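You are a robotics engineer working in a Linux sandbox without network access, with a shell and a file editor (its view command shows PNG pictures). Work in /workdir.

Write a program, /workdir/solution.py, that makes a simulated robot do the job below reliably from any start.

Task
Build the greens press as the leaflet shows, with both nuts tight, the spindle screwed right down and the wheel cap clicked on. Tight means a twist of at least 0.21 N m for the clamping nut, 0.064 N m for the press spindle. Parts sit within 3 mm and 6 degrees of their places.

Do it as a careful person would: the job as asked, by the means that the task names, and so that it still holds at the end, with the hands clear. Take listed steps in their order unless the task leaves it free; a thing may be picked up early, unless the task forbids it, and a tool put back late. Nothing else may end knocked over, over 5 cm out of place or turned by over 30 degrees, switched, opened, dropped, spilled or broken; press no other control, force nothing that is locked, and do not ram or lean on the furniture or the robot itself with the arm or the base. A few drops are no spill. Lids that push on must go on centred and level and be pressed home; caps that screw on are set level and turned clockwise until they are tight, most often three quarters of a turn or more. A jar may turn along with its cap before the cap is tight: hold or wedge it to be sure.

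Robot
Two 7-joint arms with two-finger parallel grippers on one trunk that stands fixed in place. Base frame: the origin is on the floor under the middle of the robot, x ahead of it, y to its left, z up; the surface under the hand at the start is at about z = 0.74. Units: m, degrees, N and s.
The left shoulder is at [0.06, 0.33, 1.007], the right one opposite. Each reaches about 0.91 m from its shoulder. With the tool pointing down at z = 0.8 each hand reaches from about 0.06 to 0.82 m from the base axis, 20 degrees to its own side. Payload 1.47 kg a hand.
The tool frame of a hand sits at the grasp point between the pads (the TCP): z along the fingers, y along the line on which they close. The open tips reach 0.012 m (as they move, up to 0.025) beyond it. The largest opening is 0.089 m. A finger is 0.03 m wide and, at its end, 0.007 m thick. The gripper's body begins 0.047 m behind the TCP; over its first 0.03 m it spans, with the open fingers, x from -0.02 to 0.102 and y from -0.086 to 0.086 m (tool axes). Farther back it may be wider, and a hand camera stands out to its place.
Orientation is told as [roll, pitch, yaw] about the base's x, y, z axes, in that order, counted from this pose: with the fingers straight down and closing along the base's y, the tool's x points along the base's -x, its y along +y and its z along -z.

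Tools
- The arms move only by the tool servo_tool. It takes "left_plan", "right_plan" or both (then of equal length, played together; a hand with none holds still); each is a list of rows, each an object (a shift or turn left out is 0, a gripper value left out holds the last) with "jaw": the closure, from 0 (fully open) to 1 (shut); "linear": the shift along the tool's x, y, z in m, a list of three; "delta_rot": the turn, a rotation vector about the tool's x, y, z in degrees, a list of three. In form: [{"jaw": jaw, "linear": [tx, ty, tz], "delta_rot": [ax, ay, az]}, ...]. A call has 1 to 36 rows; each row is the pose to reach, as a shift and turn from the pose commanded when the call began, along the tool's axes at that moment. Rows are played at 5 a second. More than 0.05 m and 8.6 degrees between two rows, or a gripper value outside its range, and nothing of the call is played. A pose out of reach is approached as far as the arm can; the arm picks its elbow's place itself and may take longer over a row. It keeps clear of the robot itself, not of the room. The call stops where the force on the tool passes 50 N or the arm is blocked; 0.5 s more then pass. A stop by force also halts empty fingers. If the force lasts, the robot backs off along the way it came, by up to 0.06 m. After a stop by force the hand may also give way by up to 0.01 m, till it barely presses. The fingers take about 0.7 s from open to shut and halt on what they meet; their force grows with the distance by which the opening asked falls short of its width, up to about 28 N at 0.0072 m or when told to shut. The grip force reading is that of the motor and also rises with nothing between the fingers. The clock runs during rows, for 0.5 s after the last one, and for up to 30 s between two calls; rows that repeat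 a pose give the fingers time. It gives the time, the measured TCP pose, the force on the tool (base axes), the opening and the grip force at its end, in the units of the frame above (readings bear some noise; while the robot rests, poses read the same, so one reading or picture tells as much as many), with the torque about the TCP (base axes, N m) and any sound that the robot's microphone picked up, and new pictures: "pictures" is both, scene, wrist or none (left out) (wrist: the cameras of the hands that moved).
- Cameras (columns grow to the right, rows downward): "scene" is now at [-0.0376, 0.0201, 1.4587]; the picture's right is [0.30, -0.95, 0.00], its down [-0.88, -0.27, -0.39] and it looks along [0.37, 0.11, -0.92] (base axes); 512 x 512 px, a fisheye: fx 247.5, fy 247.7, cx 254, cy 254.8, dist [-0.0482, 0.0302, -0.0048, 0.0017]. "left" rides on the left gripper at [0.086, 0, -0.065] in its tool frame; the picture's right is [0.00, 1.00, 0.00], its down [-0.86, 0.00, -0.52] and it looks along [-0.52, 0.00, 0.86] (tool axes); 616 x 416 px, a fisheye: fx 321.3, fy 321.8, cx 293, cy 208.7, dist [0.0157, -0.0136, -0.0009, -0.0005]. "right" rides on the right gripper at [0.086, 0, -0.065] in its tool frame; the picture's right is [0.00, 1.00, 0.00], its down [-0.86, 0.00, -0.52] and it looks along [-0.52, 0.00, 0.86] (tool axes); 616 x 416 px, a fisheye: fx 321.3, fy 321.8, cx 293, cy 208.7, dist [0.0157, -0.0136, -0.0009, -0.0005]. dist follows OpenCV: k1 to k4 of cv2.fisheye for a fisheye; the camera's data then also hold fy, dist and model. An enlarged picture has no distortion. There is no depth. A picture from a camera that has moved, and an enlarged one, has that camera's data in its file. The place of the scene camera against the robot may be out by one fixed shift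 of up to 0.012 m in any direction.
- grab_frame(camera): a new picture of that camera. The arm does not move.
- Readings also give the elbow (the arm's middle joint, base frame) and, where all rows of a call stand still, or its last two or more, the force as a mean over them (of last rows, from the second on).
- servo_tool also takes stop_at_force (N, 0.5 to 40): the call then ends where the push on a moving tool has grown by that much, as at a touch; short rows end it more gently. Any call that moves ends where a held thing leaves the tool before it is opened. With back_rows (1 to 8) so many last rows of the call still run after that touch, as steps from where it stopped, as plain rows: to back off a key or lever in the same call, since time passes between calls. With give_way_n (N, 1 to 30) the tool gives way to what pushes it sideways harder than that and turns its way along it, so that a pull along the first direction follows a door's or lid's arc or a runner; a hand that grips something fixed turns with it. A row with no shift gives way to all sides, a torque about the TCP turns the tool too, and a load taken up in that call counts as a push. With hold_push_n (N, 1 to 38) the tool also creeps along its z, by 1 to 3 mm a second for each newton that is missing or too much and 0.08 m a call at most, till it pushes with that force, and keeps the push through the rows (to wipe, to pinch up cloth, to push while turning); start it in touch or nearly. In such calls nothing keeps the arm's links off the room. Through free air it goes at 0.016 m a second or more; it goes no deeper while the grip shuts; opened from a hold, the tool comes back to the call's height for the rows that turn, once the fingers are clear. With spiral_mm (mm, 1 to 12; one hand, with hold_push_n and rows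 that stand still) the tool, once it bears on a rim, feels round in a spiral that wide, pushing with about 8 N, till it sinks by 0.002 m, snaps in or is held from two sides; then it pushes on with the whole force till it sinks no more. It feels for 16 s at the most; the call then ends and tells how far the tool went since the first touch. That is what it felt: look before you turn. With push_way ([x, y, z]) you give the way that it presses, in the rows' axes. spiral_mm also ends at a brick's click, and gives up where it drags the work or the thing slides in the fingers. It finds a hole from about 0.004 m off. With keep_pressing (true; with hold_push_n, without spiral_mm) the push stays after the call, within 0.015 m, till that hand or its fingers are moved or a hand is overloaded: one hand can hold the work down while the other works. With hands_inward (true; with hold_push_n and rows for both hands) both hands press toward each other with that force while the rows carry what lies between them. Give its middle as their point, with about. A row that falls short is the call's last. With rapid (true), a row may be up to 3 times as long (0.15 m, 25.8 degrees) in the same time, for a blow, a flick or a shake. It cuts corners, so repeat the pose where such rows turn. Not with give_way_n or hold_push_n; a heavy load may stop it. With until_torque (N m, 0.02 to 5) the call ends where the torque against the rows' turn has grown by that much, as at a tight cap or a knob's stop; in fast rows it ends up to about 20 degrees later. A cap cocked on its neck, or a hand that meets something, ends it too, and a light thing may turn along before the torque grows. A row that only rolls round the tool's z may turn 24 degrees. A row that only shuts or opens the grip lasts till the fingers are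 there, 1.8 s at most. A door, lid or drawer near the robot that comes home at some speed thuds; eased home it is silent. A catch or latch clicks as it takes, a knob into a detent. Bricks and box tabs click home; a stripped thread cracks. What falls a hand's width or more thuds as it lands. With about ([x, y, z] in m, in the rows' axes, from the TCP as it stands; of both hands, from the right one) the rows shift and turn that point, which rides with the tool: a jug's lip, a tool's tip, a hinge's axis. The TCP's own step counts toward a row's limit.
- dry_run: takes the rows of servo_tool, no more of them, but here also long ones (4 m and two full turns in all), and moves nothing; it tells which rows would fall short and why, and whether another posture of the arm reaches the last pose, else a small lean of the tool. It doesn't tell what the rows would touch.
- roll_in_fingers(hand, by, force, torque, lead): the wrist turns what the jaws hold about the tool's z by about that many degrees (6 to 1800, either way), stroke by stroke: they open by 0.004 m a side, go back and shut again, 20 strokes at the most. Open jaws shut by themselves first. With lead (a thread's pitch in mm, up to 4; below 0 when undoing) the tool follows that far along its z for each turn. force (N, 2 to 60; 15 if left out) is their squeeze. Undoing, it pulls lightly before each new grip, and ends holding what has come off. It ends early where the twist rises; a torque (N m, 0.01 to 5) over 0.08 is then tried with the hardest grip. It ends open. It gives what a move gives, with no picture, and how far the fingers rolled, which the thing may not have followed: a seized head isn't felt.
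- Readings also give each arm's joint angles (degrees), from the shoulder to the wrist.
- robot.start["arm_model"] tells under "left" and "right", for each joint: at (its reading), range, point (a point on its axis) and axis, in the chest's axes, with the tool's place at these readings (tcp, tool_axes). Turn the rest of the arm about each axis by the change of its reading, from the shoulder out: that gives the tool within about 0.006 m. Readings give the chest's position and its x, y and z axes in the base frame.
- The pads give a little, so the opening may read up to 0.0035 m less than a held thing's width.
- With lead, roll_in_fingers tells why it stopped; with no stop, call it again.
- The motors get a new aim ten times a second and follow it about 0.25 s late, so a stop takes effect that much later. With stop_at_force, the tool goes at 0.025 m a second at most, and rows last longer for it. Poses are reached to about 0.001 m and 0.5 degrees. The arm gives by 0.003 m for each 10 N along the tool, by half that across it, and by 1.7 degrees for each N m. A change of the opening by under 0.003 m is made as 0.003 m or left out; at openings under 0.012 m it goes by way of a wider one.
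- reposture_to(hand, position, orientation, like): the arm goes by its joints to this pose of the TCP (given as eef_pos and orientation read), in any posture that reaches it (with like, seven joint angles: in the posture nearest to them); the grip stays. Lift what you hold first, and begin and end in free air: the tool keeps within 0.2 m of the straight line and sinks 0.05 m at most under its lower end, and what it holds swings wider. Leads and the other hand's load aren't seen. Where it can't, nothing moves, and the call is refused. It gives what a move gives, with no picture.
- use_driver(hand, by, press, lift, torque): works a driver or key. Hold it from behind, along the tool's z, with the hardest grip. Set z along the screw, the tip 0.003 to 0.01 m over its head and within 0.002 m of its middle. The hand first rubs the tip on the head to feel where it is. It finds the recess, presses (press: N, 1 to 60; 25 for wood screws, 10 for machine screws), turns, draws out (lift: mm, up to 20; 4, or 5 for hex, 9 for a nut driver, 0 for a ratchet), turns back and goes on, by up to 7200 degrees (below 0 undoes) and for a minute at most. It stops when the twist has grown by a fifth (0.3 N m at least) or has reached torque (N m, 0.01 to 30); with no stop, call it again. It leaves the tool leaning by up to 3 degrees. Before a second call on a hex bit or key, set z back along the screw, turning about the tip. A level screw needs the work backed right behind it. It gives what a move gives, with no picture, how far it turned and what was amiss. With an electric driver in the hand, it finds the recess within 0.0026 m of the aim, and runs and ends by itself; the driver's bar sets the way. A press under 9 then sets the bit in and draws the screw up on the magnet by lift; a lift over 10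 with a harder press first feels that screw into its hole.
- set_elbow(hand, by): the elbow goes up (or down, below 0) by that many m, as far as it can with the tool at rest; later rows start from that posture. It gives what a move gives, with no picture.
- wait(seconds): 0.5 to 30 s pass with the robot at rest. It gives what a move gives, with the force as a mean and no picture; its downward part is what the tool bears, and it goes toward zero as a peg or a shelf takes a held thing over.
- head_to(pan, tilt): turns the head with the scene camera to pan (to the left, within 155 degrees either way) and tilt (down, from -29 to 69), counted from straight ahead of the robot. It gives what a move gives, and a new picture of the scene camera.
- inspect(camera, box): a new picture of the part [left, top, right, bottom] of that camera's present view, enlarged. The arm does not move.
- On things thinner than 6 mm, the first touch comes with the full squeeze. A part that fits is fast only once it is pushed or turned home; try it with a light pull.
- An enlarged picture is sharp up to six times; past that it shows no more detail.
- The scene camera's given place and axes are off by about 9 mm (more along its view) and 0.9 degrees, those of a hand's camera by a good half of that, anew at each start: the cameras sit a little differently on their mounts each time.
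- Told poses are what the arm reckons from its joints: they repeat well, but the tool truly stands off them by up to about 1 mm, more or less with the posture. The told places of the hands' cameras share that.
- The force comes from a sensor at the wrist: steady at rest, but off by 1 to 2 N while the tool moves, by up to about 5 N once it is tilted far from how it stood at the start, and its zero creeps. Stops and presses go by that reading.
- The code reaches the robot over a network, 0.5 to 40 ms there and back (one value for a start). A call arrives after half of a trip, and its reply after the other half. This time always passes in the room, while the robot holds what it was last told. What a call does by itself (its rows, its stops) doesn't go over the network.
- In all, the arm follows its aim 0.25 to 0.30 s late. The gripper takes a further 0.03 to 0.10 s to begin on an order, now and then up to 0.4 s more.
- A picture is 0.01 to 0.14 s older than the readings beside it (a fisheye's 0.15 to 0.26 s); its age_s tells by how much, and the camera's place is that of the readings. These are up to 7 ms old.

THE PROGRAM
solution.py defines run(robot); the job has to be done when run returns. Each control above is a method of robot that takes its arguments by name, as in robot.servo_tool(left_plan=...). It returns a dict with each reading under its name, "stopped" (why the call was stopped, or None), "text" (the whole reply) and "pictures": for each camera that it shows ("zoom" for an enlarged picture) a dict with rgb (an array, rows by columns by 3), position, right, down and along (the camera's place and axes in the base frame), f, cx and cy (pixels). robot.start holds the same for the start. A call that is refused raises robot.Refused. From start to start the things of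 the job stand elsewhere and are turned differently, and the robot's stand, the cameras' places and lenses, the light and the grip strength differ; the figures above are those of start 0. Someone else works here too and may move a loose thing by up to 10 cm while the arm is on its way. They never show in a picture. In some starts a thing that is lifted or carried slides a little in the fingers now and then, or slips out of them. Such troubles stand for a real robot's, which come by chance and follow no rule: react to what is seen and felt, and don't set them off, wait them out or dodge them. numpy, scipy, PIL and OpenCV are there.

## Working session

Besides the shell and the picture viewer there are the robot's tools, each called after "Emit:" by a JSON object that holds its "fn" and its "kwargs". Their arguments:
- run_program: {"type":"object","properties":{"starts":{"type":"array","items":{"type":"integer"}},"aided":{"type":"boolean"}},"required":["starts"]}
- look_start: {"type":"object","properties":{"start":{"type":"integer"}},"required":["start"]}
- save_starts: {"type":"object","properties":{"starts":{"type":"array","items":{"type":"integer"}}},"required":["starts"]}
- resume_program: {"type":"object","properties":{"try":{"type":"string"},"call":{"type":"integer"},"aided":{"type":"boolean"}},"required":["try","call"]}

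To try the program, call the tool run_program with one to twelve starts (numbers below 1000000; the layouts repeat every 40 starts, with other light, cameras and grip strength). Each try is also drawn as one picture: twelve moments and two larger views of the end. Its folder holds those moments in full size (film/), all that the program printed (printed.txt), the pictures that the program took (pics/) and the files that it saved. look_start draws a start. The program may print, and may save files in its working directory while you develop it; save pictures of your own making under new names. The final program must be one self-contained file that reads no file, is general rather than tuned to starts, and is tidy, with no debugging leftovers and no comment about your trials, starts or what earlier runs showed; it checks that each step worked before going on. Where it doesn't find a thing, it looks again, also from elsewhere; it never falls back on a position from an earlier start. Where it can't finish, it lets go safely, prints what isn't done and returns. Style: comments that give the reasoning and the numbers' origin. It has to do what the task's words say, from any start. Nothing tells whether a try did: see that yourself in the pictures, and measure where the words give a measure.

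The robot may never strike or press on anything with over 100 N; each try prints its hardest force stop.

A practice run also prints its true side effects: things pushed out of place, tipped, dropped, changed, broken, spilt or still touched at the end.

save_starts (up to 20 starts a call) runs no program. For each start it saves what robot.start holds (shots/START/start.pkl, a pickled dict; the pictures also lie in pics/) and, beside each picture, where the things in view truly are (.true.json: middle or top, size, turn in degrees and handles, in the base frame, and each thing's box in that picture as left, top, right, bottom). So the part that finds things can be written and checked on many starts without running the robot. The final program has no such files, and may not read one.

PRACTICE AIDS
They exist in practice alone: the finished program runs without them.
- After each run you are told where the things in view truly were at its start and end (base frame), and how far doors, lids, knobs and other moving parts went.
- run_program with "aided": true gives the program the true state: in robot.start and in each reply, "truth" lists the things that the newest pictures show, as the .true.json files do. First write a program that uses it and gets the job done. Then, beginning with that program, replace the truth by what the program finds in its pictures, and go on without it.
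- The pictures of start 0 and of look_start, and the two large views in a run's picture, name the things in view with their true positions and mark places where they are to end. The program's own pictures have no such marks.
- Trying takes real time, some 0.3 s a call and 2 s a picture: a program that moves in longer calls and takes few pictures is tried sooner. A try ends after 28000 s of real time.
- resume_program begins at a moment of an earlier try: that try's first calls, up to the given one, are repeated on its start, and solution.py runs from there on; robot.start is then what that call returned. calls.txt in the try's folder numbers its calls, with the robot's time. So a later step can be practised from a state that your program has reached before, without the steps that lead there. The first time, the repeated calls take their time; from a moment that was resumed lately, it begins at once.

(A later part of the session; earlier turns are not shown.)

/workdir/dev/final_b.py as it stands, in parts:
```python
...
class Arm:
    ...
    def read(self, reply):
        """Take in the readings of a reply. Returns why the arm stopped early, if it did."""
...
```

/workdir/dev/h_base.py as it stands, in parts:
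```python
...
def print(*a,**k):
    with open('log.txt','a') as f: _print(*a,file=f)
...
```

View /tmp/v.png

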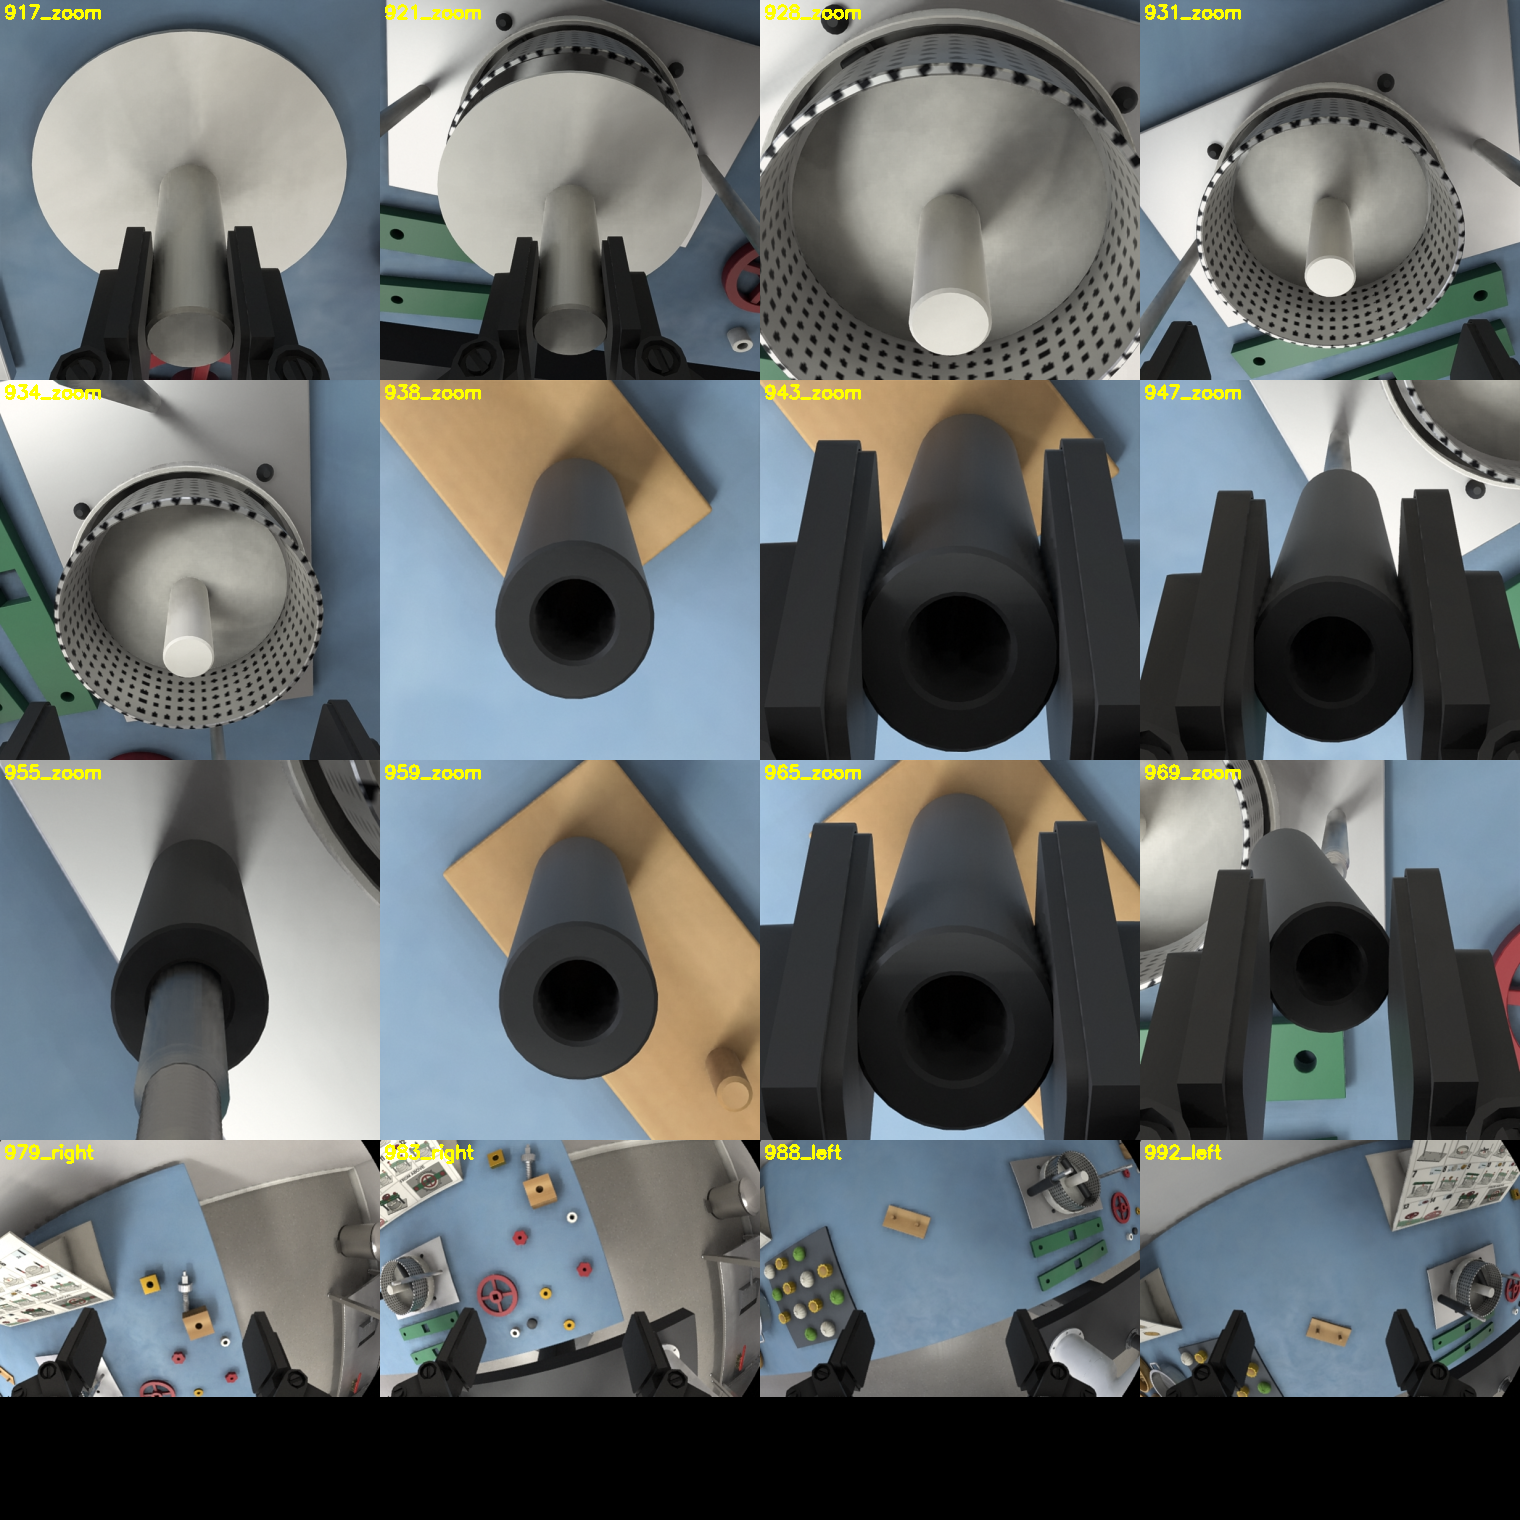

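```bash
cd /workdir; python3 - <<'E'
import glob,re,collections,numpy as np
D=collections.defaultdict(list); S=[]
for f in sorted(glob.glob('runs/0[3-5]*/log.txt')):
    L=open(f).read().split('\n'); tk={}
    for i,l in enumerate(L):
        m=re.match(r'\s+o\d+ (take|feel_load) (\w+) \[(.*)\|.*\] ([\d.]+)',l)
        if m:
            if m[1]=='take': tk[m[2]]=float(m[4])
            else:
                sl=L[i+1] if 'SLID' in L[i+1] else ''
                D[m[2]].append((tk.get(m[2],np.nan),float(m[4]),bool(sl)))
                if sl: S.append((f[5:17],m[2],tk.get(m[2]),m[4],sl.strip()))
for k,v in D.items():
    a=np.array(v,float); print(k,len(a),'take',np.nanpercentile(a[:,0],[0,5,50]).round(2),'feel',np.percentile(a[:,1],[0,2,5,25,50]).round(2),'slid',a[:,2].sum())
for s in S:
    if s[1] not in('dish','cup') or float(s[3])<.5: print(*s)
E
grep -h -A14 '=== step 17' runs/04[6-9]*/log.txt runs/05*/log.txt | grep -v STATE | cut -c1-230 | head -60
```

```text
wheel 20 take [0.92 0.92 0.94] feel [0.87 0.87 0.88 0.91 0.92] slid 2.0
cap 20 take [0.96 0.97 0.98] feel [0.72 0.74 0.77 0.8  0.85] slid 4.0
dish 90 take [0.54 0.59 0.71] feel [0.59 0.62 0.63 0.66 0.68] slid 74.0
trivet 83 take [0.55 0.66 0.73] feel [0.6  0.66 0.67 0.73 0.75] slid 38.0
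cup 85 take [0.59 0.62 0.75] feel [0.37 0.56 0.6  0.74 0.77] slid 74.0
plate 69 take [0.72 0.78 0.88] feel [0.64 0.67 0.71 0.78 0.82] slid 0.0
sleeve 111 take [0.65 0.77 0.91] feel [0.62 0.69 0.78 0.86 0.91] slid 9.0
beam 186 take [0.74 0.87 0.96] feel [0.45 0.79 0.86 0.91 0.94] slid 20.0
spacer 98 take [0.75 0.79 0.87] feel [0.7  0.71 0.75 0.81 0.84] slid 12.0
bush 48 take [0.72 0.79 0.92] feel [0.67 0.73 0.74 0.85 0.9 ] slid 9.0
washer 81 take [0.8  0.94 0.99] feel [0.75 0.8  0.81 0.86 0.9 ] slid 8.0
nut 81 take [0.82 0.84 0.97] feel [0.74 0.78 0.78 0.82 0.95] slid 7.0
spindle 40 take [0.52 0.66 0.9 ] feel [0.57 0.59 0.6  0.72 0.8 ] slid 15.0
033_start83/ spindle 0.68 0.68 SLID [-0.7 -0.2 0.4|-0.3 1.0 0.0] 0.71 w30.8
033_start83/ spindle 0.63 0.63 SLID [-0.5 0.2 0.8|0.3 0.6 -0.0] 0.60 w31.9
033_start86/ bush 0.93 0.77 SLID [0.5 -0.0 0.5|-0.0 -2.0 0.0] 0.78 w36.0
036_start121 trivet 0.73 0.73 SLID [0.0 -0.0 1.2|-0.4 -0.4 0.0] 0.62 w12.0
036_start121 sleeve 0.86 0.88 SLID [0.0 -0.5 0.6|-0.1 -0.2 -0.0] 0.74 w21.6
036_start121 beam 0.96 0.92 SLID [0.1 0.0 -3.2|0.3 0.0 -0.0] 0.93 w40.0
036_start121 spindle 0.79 0.60 SLID [0.1 0.4 0.9|0.4 -0.1 -0.0] 0.75 w32.0
036_start122 spacer 0.89 0.75 SLID [0.2 -0.1 1.2|-1.1 -1.7 -0.0] 0.82 w21.3
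036_start126 trivet 0.73 0.73 SLID [0.0 -0.0 -0.7|-0.7 -0.6 -0.0] 0.52 w12.1
036_start126 beam 0.97 0.91 SLID [0.3 0.0 0.8|0.2 -0.0 0.0] 0.92 w40.0
036_start126 nut 1.0 0.98 SLID [-0.2 -0.1 1.8|0.3 0.4 -0.0] 0.73 w30.8
036_start126 spindle 0.74 0.70 SLID [-0.2 0.1 1.4|0.1 0.3 0.0] 0.58 w31.7
036_start143 beam 0.95 0.88 SLID [-0.0 0.1 0.2|0.0 0.0 -0.0] 0.93 w40.0
036_start143 bush 0.95 0.96 SLID [0.1 0.0 -0.4|0.1 -0.8 -0.0] 0.83 w36.0
037_start120 spindle 0.95 0.90 SLID [2.3 1.0 3.8|1.0 -2.0 0.0] 0.69 w30.7
037_start120 spindle 0.52 0.69 SLID [0.5 0.3 -5.8|0.3 -0.7 0.0] 0.49 w15.9
037_start120 spindle 0.9 0.88 SLID [0.3 0.4 2.1|0.3 -0.3 0.0] 0.92 w31.6
037_start125 spindle 0.92 0.78 SLID [-1.9 -1.3 2.7|-1.3 1.9 0.0] 0.51 w31.7
037_start130 spindle 0.72 0.73 SLID [0.8 0.1 0.4|0.1 -0.6 -0.0] 0.73 w32.1
037_start131 spindle 0.81 0.64 SLID [-1.1 -0.8 0.4|-0.6 0.9 0.0] 0.65 w30.8
037_start162 spindle 0.9 0.87 SLID [0.1 0.1 0.8|0.2 0.1 -0.0] 0.88 w30.7
037_start162 spindle 0.9 0.79 SLID [0.6 -0.2 3.4|-0.2 -0.3 0.0] 0.85 w30.7
037_start162 spindle 0.94 0.88 SLID [0.5 0.2 3.0|0.1 -0.2 -0.0] 0.81 w31.7
037_start162 spindle 0.93 0.84 SLID [0.1 0.4 2.6|0.4 0.1 0.0] 0.78 w32.0
037_start162 spindle 0.94 0.85 SLID [0.1 0.3 2.8|0.4 0.1 -0.0] 0.85 w31.7
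038_start200 trivet 0.81 0.76 SLID [-0.2 -0.2 1.4|-0.5 -0.6 -0.0] 0.75 w12.0
038_start202 trivet 0.77 0.76 SLID [0.1 0.0 1.1|-0.4 -0.7 -0.0] 0.75 w12.0
038_start202 sleeve 0.65 0.68 SLID [0.5 0.3 -7.9|0.2 -0.2 0.0] 0.81 w21.7
038_start202 sleeve 0.93 0.63 SLID [0.3 1.1 -8.8|0.4 -0.1 0.0] 0.95 w22.0
038_start204 trivet 0.69 0.80 SLID [-0.1 -0.0 0.1|-0.1 -0.1 -0.0] 0.57 w12.2
038_start205 trivet 0.72 0.76 SLID [0.1 0.3 1.0|0.2 0.1 -0.0] 0.72 w12.0
038_start205 beam 0.98 0.91 SLID [0.7 -0.0 0.5|-0.3 -1.1 0.0] 0.90 w40.0
038_start205 bush 0.9 0.88 SLID [-0.1 0.0 -4.0|-0.0 0.3 0.0] 0.88 w35.9
038_start205 nut 0.98 0.94 SLID [0.2 -0.5 -0.2|-0.8 -0.6 -0.0] 0.68 w32.0
038_start205 wheel 0.95 0.92 SLID [0.1 0.4 -2.7|0.3 -0.3 -0.0] 0.92 w22.9
038_start205 cap 0.98 0.72 SLID [-1.5 0.1 -1.9|0.8 5.6 -0.0] 0.75 w23.7
038_start207 trivet 0.69 0.81 SLID [0.1 -0.1 1.2|-0.4 -0.7 -0.0] 0.63 w11.9
038_start207 beam 0.96 0.94 SLID [0.7 0.1 0.6|0.2 -1.2 0.0] 0.94 w40.0
038_start208 sleeve 0.77 0.62 SLID [0.4 -0.3 -13.3|-0.1 -0.1 -0.0] 0.70 w21.6
038_start208 beam 0.85 0.92 SLID [0.4 -0.1 -0.3|0.2 -0.5 -0.0] 0.84 w40.0
038_start208 spacer 0.81 0.80 SLID [-0.1 0.1 2.5|0.4 0.1 0.0] 0.86 w20.4
038_start208 cap 0.99 0.78 SLID [-1.6 0.3 -1.6|1.0 6.1 0.0] 0.78 w23.6
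038_start209 trivet 0.69 0.67 SLID [-0.1 -0.3 -0.8|-1.5 -1.1 0.0] 0.52 w11.9
038_start209 beam 0.97 0.94 SLID [0.4 -0.0 0.7|0.3 -0.4 -0.0] 0.95 w40.0
038_start213 beam 0.96 0.93 SLID [0.1 0.2 0.2|0.2 -0.1 0.0] 0.96 w40.0
038_start214 bush 0.99 0.92 SLID [-0.1 -0.1 -1.0|-0.0 -0.2 0.0] 0.92 w35.9
043_start241 sleeve 0.93 0.91 SLID [0.9 0.8 -1.1|0.5 -0.5 -0.0] 0.93 w21.5
043_start243 trivet 0.75 0.60 SLID [0.5 -0.3 -2.5|-1.3 -1.8 -0.0] 0.66 w12.0
043_start243 spacer 0.92 0.83 SLID [-0.4 0.1 1.4|-0.1 1.8 -0.0] 0.83 w20.4
043_start243 washer 1.0 0.87 SLID [0.1 -0.4 1.0|-0.5 -0.9 0.0] 0.83 w24.0
043_start243 nut 0.96 0.95 SLID [-0.0 -0.3 1.0|-0.3 -0.6 0.0] 0.87 w31.2
043_start243 wheel 0.94 0.92 SLID [-0.1 -0.2 0.9|-0.1 -0.1 -0.0] 0.70 w23.2
043_start246 trivet 0.67 0.73 SLID [-0.1 0.2 3.3|0.5 0.6 0.0] 0.60 w12.0
043_start250 trivet 0.81 0.81 SLID [0.1 0.1 0.5|-0.1 -0.2 0.0] 0.78 w12.0
043_start251 trivet 0.66 0.74 SLID [-0.1 -0.1 0.3|0.0 -0.2 -0.0] 0.49 w12.0
043_start251 beam 0.92 0.88 SLID [-0.1 -0.0 -0.6|0.0 0.1 0.0] 0.90 w40.0
043_start251 spacer 0.84 0.92 SLID [-0.6 -0.5 -0.4|-1.0 1.2 -0.0] 0.89 w21.2
043_start255 trivet 0.73 0.74 SLID [-1.4 0.9 -0.9|3.0 4.4 0.0] 0.78 w12.0
044_start256 spacer 0.82 0.75 SLID [0.4 0.2 0.9|0.4 -2.0 -0.0] 0.85 w22.1
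044_start256 washer 1.0 0.87 SLID [0.4 0.4 0.7|0.9 -2.0 0.0] 0.74 w25.9
044_start256 nut 0.85 0.79 SLID [-0.1 0.1 0.8|0.2 0.0 0.0] 0.57 w30.1
044_start256 nut 0.89 0.82 SLID [0.2 0.1 0.7|-0.4 -0.3 -0.0] 0.71 w32.0
044_start257 trivet 0.75 0.66 SLID [0.5 -0.4 -2.5|-1.6 -2.0 0.0] 0.56 w12.2
044_start258 trivet 0.84 0.76 SLID [0.1 0.1 0.5|-0.2 -0.1 0.0] 0.81 w12.0
044_start258 spacer 0.85 0.80 SLID [0.2 -0.3 0.6|-1.3 -1.9 -0.0] 0.77 w21.6
044_start259 trivet 0.73 0.73 SLID [-0.0 -0.2 1.4|-0.5 -0.7 -0.0] 0.65 w12.0
044_start260 trivet 0.71 0.75 SLID [0.3 0.1 0.8|-0.8 -1.0 -0.0] 0.53 w12.0
046_start300 beam 0.98 0.97 SLID [0.3 0.1 0.5|0.4 -0.4 0.0] 0.94 w39.9
046_start300 spacer 0.91 0.70 SLID [0.3 0.1 -0.1|-0.2 -2.0 0.0] 0.85 w21.9
046_start301 beam 0.76 0.94 SLID [0.4 -0.1 0.3|0.4 -0.3 0.0] 0.87 w40.0
046_start301 washer 1.0 0.86 SLID [-0.3 -0.4 -0.9|-0.9 0.5 0.0] 0.86 w24.8
046_start301 cap 1.0 0.77 SLID [-0.1 -0.2 0.1|-0.1 -0.1 -0.0] 0.75 w24.0
046_start302 beam 0.94 0.90 SLID [0.2 -0.0 -0.7|0.0 -0.2 0.0] 0.87 w40.0
046_start302 washer 0.99 0.98 SLID [-0.8 0.6 0.2|1.4 1.8 0.0] 0.93 w24.1
046_start303 trivet 0.71 0.75 SLID [-0.1 -0.0 1.5|0.1 -0.1 -0.0] 0.72 w12.1
046_start303 spacer 0.88 0.88 SLID [-0.2 0.7 -1.0|1.4 0.2 0.0] 0.79 w20.4
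046_start304 trivet 0.78 0.74 SLID [-0.2 -0.1 0.5|0.2 -0.1 0.0] 0.75 w11.9
046_start304 cup 0.78 0.37 SLID [0.0 0.0 0.0|0.0 0.0 0.0] 0.78 w4.3
046_start305 sleeve 0.94 0.92 SLID [0.5 1.1 1.4|0.5 -0.3 0.0] 0.89 w20.9
046_start305 beam 0.99 0.62 SLID [-0.0 0.0 -5.0|-0.1 0.0 0.0] 0.92 w40.0
046_start306 beam 0.96 0.88 SLID [0.8 0.1 -0.2|0.5 -1.4 0.0] 0.79 w40.0
046_start306 cap 0.98 0.77 SLID [-0.2 -0.3 -0.7|-0.4 0.1 -0.0] 0.74 w24.1
046_start307 trivet 0.84 0.75 SLID [0.0 -0.0 1.5|-0.3 -0.5 -0.0] 0.63 w11.9
046_start307 beam 0.86 0.79 SLID [0.2 -0.1 0.5|-0.0 -0.4 -0.0] 0.87 w39.9
046_start307 nut 0.92 0.79 SLID [-0.4 0.1 0.1|-0.1 0.9 -0.0] 0.69 w30.8
046_start308 trivet 0.68 0.76 SLID [-0.1 -0.1 0.8|-0.3 -0.2 0.0] 0.57 w12.0
046_start310 trivet 0.73 0.75 SLID [-0.0 -0.0 1.6|-0.1 -0.1 -0.0] 0.59 w12.0
046_start310 beam 0.93 0.45 SLID [-0.5 -1.3 -4.4|-5.1 1.1 0.0] 0.66 w39.9
048_start320 trivet 0.72 0.75 SLID [0.2 -0.0 1.4|-0.5 -0.7 -0.0] 0.57 w11.9
048_start320 sleeve 0.9 0.91 SLID [-0.1 0.4 1.6|0.1 -0.2 -0.0] 0.97 w21.9
048_start320 beam 0.91 0.91 SLID [0.0 -0.1 0.4|-0.0 -0.0 -0.0] 0.92 w40.0
048_start320 washer 0.99 0.90 SLID [0.3 0.4 -0.4|0.9 -1.3 -0.0] 0.77 w25.7
048_start321 trivet 0.73 0.75 SLID [-0.1 -0.1 1.6|-0.5 -0.1 -0.0] 0.74 w11.9
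048_start321 washer 1.0 0.85 SLID [0.3 -0.5 0.2|-1.5 -1.8 0.0] 0.72 w25.6
048_start322 trivet 0.8 0.70 SLID [-0.0 0.0 1.7|0.1 -0.0 -0.0] 0.57 w12.1
048_start323 trivet 0.8 0.78 SLID [0.6 -0.4 0.7|-1.9 -2.3 0.0] 0.66 w12.1
048_start323 sleeve 0.98 0.97 SLID [-2.2 0.1 -8.9|0.2 1.2 -0.0] 0.87 w21.8
048_start323 spacer 0.79 0.76 SLID [-0.3 0.3 0.9|0.8 0.8 0.0] 0.84 w20.3
048_start323 bush 0.98 0.95 SLID [0.1 0.1 -1.0|-0.1 -0.1 -0.0] 0.86 w35.9
048_start323 beam 0.9 0.95 SLID [0.2 -0.1 -0.3|0.0 -0.3 -0.0] 0.94 w40.2
048_start324 trivet 0.78 0.77 SLID [0.0 -0.2 -0.8|-0.4 -0.6 0.0] 0.60 w12.0
048_start324 spacer 0.93 0.98 SLID [-0.4 -0.2 0.9|-0.4 0.5 0.0] 0.86 w22.1
048_start325 trivet 0.7 0.77 SLID [-0.1 0.1 -0.5|0.3 0.1 -0.0] 0.56 w12.0
048_start325 bush 0.96 0.93 SLID [0.5 0.0 0.4|-0.1 -0.8 0.0] 0.76 w36.0
048_start325 nut 0.99 0.96 SLID [-0.7 0.2 -0.3|0.2 1.6 -0.0] 0.68 w32.0
048_start326 trivet 0.73 0.75 SLID [-0.2 0.4 2.4|1.3 0.6 -0.0] 0.69 w11.8
048_start326 bush 0.93 0.91 SLID [-0.0 -0.0 -4.0|-0.1 -0.1 -0.0] 0.74 w35.9
048_start327 trivet 0.72 0.79 SLID [0.2 0.2 1.4|-0.3 -0.3 -0.0] 0.73 w12.0
048_start327 sleeve 0.9 0.87 SLID [-0.3 1.1 2.0|0.6 0.2 -0.0] 0.64 w21.6
048_start327 spacer 0.83 0.80 SLID [-0.3 -0.3 -1.1|-0.6 1.0 -0.0] 0.86 w21.6
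048_start327 bush 0.94 0.93 SLID [0.5 -0.1 -1.2|0.1 -0.9 0.0] 0.92 w35.9
048_start327 beam 0.95 0.90 SLID [-0.1 0.1 0.5|0.3 0.1 0.0] 0.91 w39.9
048_start328 trivet 0.74 0.76 SLID [0.1 -0.0 0.2|-0.2 -0.2 -0.0] 0.49 w12.2
048_start328 spacer 0.81 0.83 SLID [0.4 0.1 0.6|-0.4 -2.0 -0.0] 0.78 w20.5
048_start328 washer 1.0 0.79 SLID [0.1 0.1 0.2|0.1 -0.5 0.0] 0.75 w23.9
048_start329 beam 0.96 0.95 SLID [0.6 -0.2 0.5|-0.3 -1.1 0.0] 0.71 w40.1
048_start329 washer 1.0 0.84 SLID [-0.0 -0.5 -0.5|-1.3 -0.1 0.0] 0.71 w25.5
048_start330 trivet 0.83 0.79 SLID [-0.3 0.0 0.8|0.3 0.4 -0.0] 0.68 w12.0
048_start331 bush 0.96 0.93 SLID [-0.1 0.0 0.3|0.0 -0.5 0.0] 0.78 w36.0
050_start332 trivet 0.72 0.76 SLID [-0.0 -0.1 2.2|-0.3 -0.7 0.0] 0.70 w12.0
050_start335 trivet 0.72 0.77 SLID [0.1 -0.0 2.1|-0.3 -0.7 -0.0] 0.67 w12.0
050_start336 trivet 0.71 0.74 SLID [-0.0 0.1 -0.9|0.1 -0.2 0.0] 0.74 w12.0
051_start332 trivet 0.75 0.71 SLID [0.4 0.0 2.3|-0.5 -1.1 -0.0] 0.59 w12.0
051_start332 trivet 0.69 0.73 SLID [0.2 0.2 1.6|-0.2 -0.8 0.0] 0.70 w12.0
051_start337 trivet 0.76 0.78 SLID [0.0 -0.0 0.9|-0.3 -0.3 -0.0] 0.56 w11.9
=== step 17 wheel cap t2848 call 639
 pick wheel cap left (0.396 -0.067 z7 lean0 b0) [-45.   0.  -0.] w24 roomy t2848 call 639
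  o120 sight cap [-1.4 -0.9 0.0|0.0 0.0 0.0] 0.93
  o121 take cap [0.2 -0.2 0.0|-0.0 -0.0 -0.0] 1.00
  o122 feel_load cap [-0.3 -0.2 0.0|0.0 -0.0 -0.0] 0.77
    SLID [-0.1 -0.2 0.1|-0.1 -0.1 -0.0] 0.75 w24.0
  o124 aim_at spindle [0.2 0.0 0.0|0.0 0.0 0.0] 0.95
   #653 servo l {'stop_at_force': 5} z224.2 F [-0.5, 0.5, 0.6] w 0.024 stopped in row 13 (left hand): FORCE;  
  o125 let_go cap [-0.7 -0.2 0.0|-0.0 0.0 0.0] 0.98
  off [-0.6 -0.5 -0.0|0.0 0.0 -90.0]
   #661 servo l {'stop_at_force': 5} z236.3 F [0.1, 0.5, 0.5] w 0.0 stopped in row 10 (left hand): FORCE;  
   #662 servo l {'hold_push_n': 38} z234.9 F [-14.0, 3.5, 35.5] w 0.0 heard: snap 
   #663 servo l {'hold_push_n': 38} z234.8 F [-15.1, 3.7, 38.3] w 0.0  
   #665 servo l {'stop_at_force': 5} z235.2 F [0.2, 0.5, 2.2] w 0.0 stopped in row 4 (left hand): FORCE;  
  top wheel cap 0.5 (seat 196.0)
--
=== step 17 wheel cap t3053 call 653
 pick wheel cap left (0.439 0.014 z7 lean0 b0) [-45.   0.  -0.] w24 roomy t3053 call 653
  o116 sight cap [-0.7 -0.2 0.0|0.0 0.0 0.0] 0.95
  o117 take cap [0.3 -0.3 0.0|-0.0 -0.0 -0.0] 0.96
  o118 feel_load cap [-0.6 0.3 0.0|-0.0 0.0 0.0] 0.86
  o119 aim_at spindle [0.1 -0.0 0.0|0.0 0.0 0.0] 0.96
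   #667 servo l {'stop_at_force': 5} z224.2 F [-0.4, 0.1, 0.8] w 0.0237 stopped in row 13 (left hand): FORCE;  
  o120 let_go cap [-0.7 0.1 0.0|-0.0 -0.0 -0.0] 0.93
  off [-0.9 -0.5 0.0|0.0 -0.0 -30.0]
   #675 servo l {'stop_at_force': 5} z236.9 F [-0.2, -0.1, 0.4] w 0.0 stopped in row 11 (left hand): FORCE;  
   #676 servo l {'hold_push_n': 38} z235.6 F [-13.9, 3.3, 33.8] w 0.0 heard: snap 
   #677 servo l {'hold_push_n': 38} z235.6 F [-14.5, 3.5, 38.2] w 0.0  
   #679 servo l {'stop_at_force': 5} z235.9 F [-0.1, -0.1, 1.4] w 0.0 stopped in row 4 (left hand): FORCE;  
  top wheel cap 0.7 (seat 196.5)
--
=== step 17 wheel cap t2795 call 621
 pick wheel cap left (0.440 -0.102 z7 lean0 b0) [-45.  10.  -0.] w24 roomy t2795 call 621
  o114 sight cap [-1.4 -0.3 0.0|0.0 0.0 0.0] 0.95
  o115 take cap [-0.1 0.6 0.0|-0.0 0.0 -0.0] 0.97
  o116 feel_load cap [0.4 -0.3 0.0|-0.0 -0.0 -0.0] 0.94
  o117 aim_at spindle [0.4 -0.5 0.0|0.0 0.0 0.0] 0.94
   #635 servo l {'stop_at_force': 5} z234.0 F [-0.4, 0.6, 0.0] w 0.0236 stopped in row 11 (left hand): FORCE;  
  o118 let_go cap [0.1 -0.3 0.0|-0.0 0.0 0.0] 0.94
  off [-0.4 -0.3 0.0|-0.0 0.0 -105.0]
   #645 servo l {'stop_at_force': 5} z236.3 F [-0.3, 0.5, 0.4] w 0.0 stopped in row 10 (left hand): FORCE;  
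   #646 servo l {'hold_push_n': 38} z235.0 F [-12.1, 6.0, 32.4] w 0.0 heard: snap 
   #647 servo l {'hold_push_n': 38} z235.1 F [-15.5, 7.2, 39.0] w 0.0  
   #649 servo l {'stop_at_force': 5} z235.4 F [-0.5, 0.3, 1.1] w 0.0 stopped in row 4 (left hand): FORCE;  
  top wheel cap 0.0 (seat 196.6)
--
=== step 17 wheel cap t2982 call 623
 pick wheel cap left (0.303 0.093 z7 lean0 b0) [-45.   0.  -0.] w24 roomy t2982 call 623
  o108 sight cap [-0.1 -2.5 0.0|0.0 0.0 -0.0] 0.96
  o109 take cap [-0.4 0.1 0.0|0.0 0.0 -0.0] 0.98
  o110 feel_load cap [0.1 -0.4 0.0|0.0 -0.0 0.0] 0.77
    SLID [-0.2 -0.3 -0.7|-0.4 0.1 -0.0] 0.74 w24.1
  o112 aim_at spindle [0.1 -0.2 0.0|0.0 0.0 0.0] 0.91
   #637 servo l {'stop_at_force': 5} z224.1 F [-0.5, 0.0, 1.8] w 0.0237 stopped in row 12 (left hand): FORCE;  
  o113 let_go cap [-0.8 0.2 0.0|0.0 0.0 0.0] 0.98
  off [-0.8 0.3 0.0|0.0 -0.0 -60.0]
   #645 servo l {'stop_at_force': 5} z236.9 F [-0.7, 0.3, 2.3] w 0.0 stopped in row 10 (left hand): FORCE;  
   #646 servo l {'hold_push_n': 38} z235.4 F [-17.1, 4.0, 38.2] w 0.0 heard: snap 
   #647 servo l {'hold_push_n': 38} z235.4 F [-16.7, 3.8, 38.2] w 0.0  
   #649 servo l {'stop_at_force': 5} z235.8 F [-0.9, 0.2, 2.5] w 0.0 stopped in row 5 (left hand): FORCE;  
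```

```bash
cd /workdir; for r in 038_start205 038_start208; do grep -A12 '=== step 17' runs/$r/log.txt | cut -c1-200; done; ls runs/053_start358/pics | grep png | sort -n | awk -F_ '$1>=700 && $1<=760' | tr '\n' ' '; ls runs/053_start358/pics | grep png | sort -n | tail -8; cat runs/053_start358/printed.txt | head -5; sed -n 660,690p runs/053_start358/calls.txt | tr '\n' ';'
```

```text
=== step 17 wheel cap t2051 call 640
 move wheel cap left [0.376 0.008 0.74 ] [-45.   0.  -0.] [-9.  0. -0.] roomy last 0.1s call 640
  o117 sight cap [-0.8 0.8 0.0|0.0 0.0 -0.0] 0.98
  o118 take cap [0.3 0.3 0.0|-0.0 0.0 0.0] 0.98
  o119 feel_load cap [0.6 -0.4 0.0|0.0 0.0 -0.0] 0.72
    SLID [-1.5 0.1 -1.9|0.8 5.6 -0.0] 0.75 w23.7
  o121 aim_at spindle [0.2 -0.2 0.0|0.0 0.0 0.0] 0.85
   #655 servo l {'stop_at_force': 5} z232.5 F [0.1, 0.0, 0.1] w 0.0237 stopped in row 10 (left hand): FORCE;  
   #657 servo l {'stop_at_force': 10} z232.3 F [0.1, 0.0, -0.6] w 0.0237 stopped in row 4 (left hand): FORCE;  
   #658 servo l {'hold_push_n': 25, 'spiral_mm': 2} z222.4 F [0.0, -0.7, 1.1] w 0.0237 the left tool went since the first touch: [-0.0027, 0.0008, -0.0098] | heard: snap | stopped in row 5 (left hand)
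  o122 let_go cap [0.6 0.1 0.0|-0.0 0.0 0.0] 1.00
  off [0.0 -0.0 -0.0|-0.0 -0.0 -45.0]
   #666 servo l {'stop_at_force': 5} z235.8 F [-0.2, 0.2, 0.4] w 0.0 stopped in row 11 (left hand): FORCE;  
=== step 17 wheel cap t1987 call 582
 move wheel cap left [0.4   0.054 0.74 ] [-45.   0.  -0.] [-9.  0. -0.] roomy last 0.1s call 582
  o104 sight cap [-1.7 -1.0 0.0|0.0 0.0 -0.0] 0.95
  o105 take cap [-0.1 0.1 0.0|0.0 0.0 -0.0] 0.99
  o106 feel_load cap [0.4 -0.2 0.0|-0.0 -0.0 0.0] 0.78
    SLID [-1.6 0.3 -1.6|1.0 6.1 0.0] 0.78 w23.6
  o108 aim_at spindle [-0.4 0.0 0.0|0.0 0.0 0.0] 0.81
   #596 servo l {'stop_at_force': 5} z231.9 F [-0.6, 0.0, -0.8] w 0.0236 stopped in row 11 (left hand): FORCE;  
   #598 servo l {'stop_at_force': 10} z231.7 F [-0.3, -0.1, -0.9] w 0.0236 stopped in row 4 (left hand): FORCE;  
   #599 servo l {'hold_push_n': 25, 'spiral_mm': 2} z222.5 F [0.2, -0.2, -0.9] w 0.0236 the left tool went since the first touch: [-0.0007, -0.0002, -0.0086] | heard: snap | stopped in row 5 (left han
  o109 let_go cap [0.6 0.1 0.0|0.0 -0.0 -0.0] 0.98
  off [0.2 0.3 0.0|0.0 0.0 -75.0]
   #607 servo l {'stop_at_force': 5} z235.5 F [-0.3, 0.0, -0.4] w 0.0 stopped in row 10 (left hand): FORCE;  
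701_zoom.png 705_zoom.png 712_zoom.png 715_zoom.png 720_zoom.png 725_zoom.png 736_zoom.png 696_zoom.png
701_zoom.png
705_zoom.png
712_zoom.png
715_zoom.png
720_zoom.png
725_zoom.png
736_zoom.png
Mishap: the drip dish has slipped out.
Mishap: the wheel cap didn't click.
Mishap: the wheel cap didn't click.
Mishap: the wheel cap didn't click.
Mishap: the wheel cap didn't click.
660 1583.0 s wait;661 1583.0 s inspect;662 1584.2 s servo_tool;663 1586.0 s servo_tool;664 1587.2 s servo_tool;665 1588.2 s wait;666 1588.2 s inspect;667 1589.4 s servo_tool;668 1593.4 s servo_tool;669 1594.4 s servo_tool;670 1595.4 s wait;671 1595.4 s inspect;672 1596.6 s servo_tool;673 1599.3 s servo_tool;674 1600.3 s servo_tool;675 1601.6 s servo_tool;676 1609.3 s servo_tool;677 1610.2 s servo_tool;678 1611.4 s servo_tool;679 1612.6 s servo_tool;680 1613.6 s wait;681 1613.6 s inspect;682 1615.0 s servo_tool;683 1615.7 s servo_tool;684 1617.8 s servo_tool;685 1619.4 s servo_tool;686 1620.9 s servo_tool;687 1621.9 s servo_tool;688 1623.2 s servo_tool;689 1624.2 s servo_tool;690 1624.9 s servo_tool;
```

```bash
cd /workdir; cat dev/base.py | head -30; sed -n 1,40p dev/kjob.py | cut -c1-220; ls runs/04[68]*/looks.pkl runs/05*/looks.pkl runs/038*/looks.pkl | wc -l
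```

```text
import numpy as np, cv2, pickle
from scipy.spatial.transform import Rotation as Rot
R0=np.diag([-1.,1.,-1.])
SH={'left':np.array([.06,.33,1.007]),'right':np.array([.06,-.33,1.007])}
def rpy(r,p,y): return Rot.from_euler('xyz',[r,p,y],degrees=True).as_matrix()@R0
def ori(c,t=0,roll=0):
    return Rot.from_euler('ZYX',[c,-t,roll],degrees=True).as_matrix()@np.diag([1.,-1,-1])
class B:
    def __init__(s,robot):
        s.r=robot; s.last=robot.start; s.log=[]
    def pose(s,h): return np.array(s.last[h+'_eef_pos']), rpy(*s.last[h+'_orientation'])
    def ang(s,h):
        p,R=s.pose(h); c,t,r=Rot.from_matrix(R@np.diag([1.,-1,-1])).as_euler('ZYX',degrees=True)
        j7=s.last[h+'_joint angles'][6]*(1 if h=='left' else -1)
        az=np.degrees(np.arctan2(*(p-SH[h])[1::-1]))
        c=c+360*np.round((az+j7-c)/360)
        return np.array([c,-t,r])
    def go(s,h,p,c,t=0,roll=0,jaw=None,step=0.04,**k):
        p0,Ra=s.pose(h); a0=s.ang(h); a1=np.array([c,t,roll]); p=np.array(p)
        n=int(max(1,np.ceil(np.linalg.norm(p-p0)/step),np.ceil(np.linalg.norm(a1-a0)/8)))
        path=[(p0+(p-p0)*i/n,ori(*(a0+(a1-a0)*i/n))) for i in range(1,n+1)]; path+=path[-1:]
        for i in range(0,len(path),20):
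            p0,Ra=s.pose(h)
            rows=[{"linear":list(map(float,Ra.T@(q-p0))),"delta_rot":list(map(float,Rot.from_matrix(Ra.T@R).as_rotvec(degrees=True)))} for q,R in path[i:i+20]]
            if jaw is not None:
                for r in rows: r['jaw']=jaw
            s.last=s.r.servo_tool(**{h+'_plan':rows},**k)
        print(h,np.round(p,4),c,t,'->',s.last[h+'_eef_pos'],s.ang(h).round(1),s.last[h+'_joint angles'],s.last['stopped'])
        return s.last
    def snap(s,h,tag,box=None):
exec(open('/workdir/dev/ksim.py').read())
Sim.roll_in_fingers=lambda s,**k:dict(s.reply(),stopped='torque')
Press.feel_top.__defaults__=(0,)
_ft=Press.feel_top
def ft(self,part,seat,force=0): _ft(self,part,seat,force); self.fitter.heard.append('snap'); return seat[2,3]-part.pose[2,3] if not force else 0
Press.feel_top=ft
_scr=Press.screw_down
def scr(self,part,seat):
    try: _scr(self,part,seat)
    except Trouble as e:
        if 'tight' not in str(e): raise
    part.pose=seat
Press.screw_down=scr
def lsq(self,sp):
    for way in (0,-100): self.go(self.fitter,hand_pose(sp.pose[:3,3]+(0,0,.125),self.fitter.outward(sp.pose[:3,3])+way),OPEN)
    sp.shape=SQUARED_SPINDLE
Press.locate_square=lsq
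folders=sorted(os.path.basename(os.path.dirname(f)) for f in glob.glob('/workdir/runs/0[3-9][0-9]_*/state_s.pkl'))
seen={}
for f in folders: seen[int(f.split('start')[1])%40]=f
for n,f in sorted(seen.items())[int(sys.argv[1])::2]:
    try: w=world(f,'s')
    except Exception as e: print(f,'skip',e); continue
    r=w.robot; r.reset(); w.log=[]; t=time.time(); out=[]
    for step in STEPS:
        s0=r.short
        try: w.fit_part(step)
        except Trouble as e: out.append('%s: %s'%(step.shape.name,e)); break
        except Exception as e: out.append(repr(e)); break
        if r.short>s0: out.append('SHORT '+step.shape.name)
    print(f,out,'moves',sum(l[0]!='>' for l in w.log),'repos',r.repos,r.jmax.round().astype(int),'%.0fs'%(time.time()-t),flush=True)
36
```

```bash
cd /workdir; python3 - <<'E'
import glob,re,numpy as np
n=0
for f in sorted(glob.glob('runs/0[3-5]*/log.txt')):
    T=open(f).read()
    if 'DROP' in T: continue
    L=T.split('\n'); stand=None; pick=None; n+=T.count('=== step')
    for i,l in enumerate(L):
        m=re.match(r'\s+stand \[\s*(\S+)\s+(\S+)\s*\]',l)
        if m: stand=np.array([float(m[1]),float(m[2])])
        m=re.match(r' pick .* (left|right) \((\S+) (\S+) ',l)
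        if m: pick=np.array([float(m[2]),float(m[3])]); k=i
        m=re.match(r'TROUBLE the (.*) (has slipped out|left the fingers|didn.t come along)',l)
        if m and pick is not None and stand is not None:
            nxt=[re.match(r' pick '+m[1]+r' \w+ \((\S+) (\S+) z(\d+)',x) for x in L[i:]]; nxt=[x for x in nxt if x]
            if nxt:
                p=np.array([float(nxt[0][1]),float(nxt[0][2])]); print(f[5:17],m[1].split()[1],m[2][:8],'pick-stand %.0f'%(np.linalg.norm(pick-stand)*1e3),'moved %.0f'%(np.linalg.norm(p-pick)*1e3),'land-stand %.0f'%(np.linalg.norm(p-stand)*1e3),'z',nxt[0][3])
            else: print(f[5:17],m[1],m[2],'no re-pick')
print(n/18,'runs')
E
```

```text
046_start302 bush has slip pick-stand 428 moved 67 land-stand 361 z 17
046_start304 short spacer has slipped out no re-pick
046_start305 plate has slip pick-stand 228 moved 26 land-stand 201 z 37
046_start305 square bush didn't come along no re-pick
046_start306 cross trivet didn't come along no re-pick
046_start310 beam has slip pick-stand 159 moved 28 land-stand 131 z 6
046_start310 short spacer has slipped out no re-pick
048_start323 beam didn't c pick-stand 144 moved 1 land-stand 145 z 6
048_start323 bush has slip pick-stand 320 moved 136 land-stand 197 z 14
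050_start332 plate didn't c pick-stand 3 moved 5 land-stand 3 z 67
050_start334 dish has slip pick-stand 234 moved 231 land-stand 3 z 24
050_start334 trivet has slip pick-stand 470 moved 471 land-stand 3 z 20
051_start332 trivet didn't c pick-stand 1 moved 4 land-stand 3 z 20
051_start332 drip dish didn't come along no re-pick
051_start332 trivet has slip pick-stand 230 moved 228 land-stand 2 z 20
051_start332 sleeve has slip pick-stand 393 moved 154 land-stand 242 z 11
051_start335 cup has slip pick-stand 316 moved 97 land-stand 219 z 37
43.55555555555556 runs
```

```bash
cd /workdir; python3 - <<'E'
import cv2,numpy as np
r='runs/052_start352/pics/'; q='runs/053_start358/pics/'
ims=[cv2.resize(cv2.imread(f),(400,400),interpolation=cv2.INTER_AREA) for f in (r+'1002_zoom.png',r+'1005_zoom.png',q+'725_zoom.png',q+'736_zoom.png')]
cv2.imwrite('/tmp/v.png',np.hstack(ims))
E
ls runs/052_start352 runs/053_start358
```

```text
runs/052_start352:
calls.txt
film
film.png
pics
printed.txt
solution.py

runs/053_start358:
calls.txt
film
film.png
pics
printed.txt
solution.py
```

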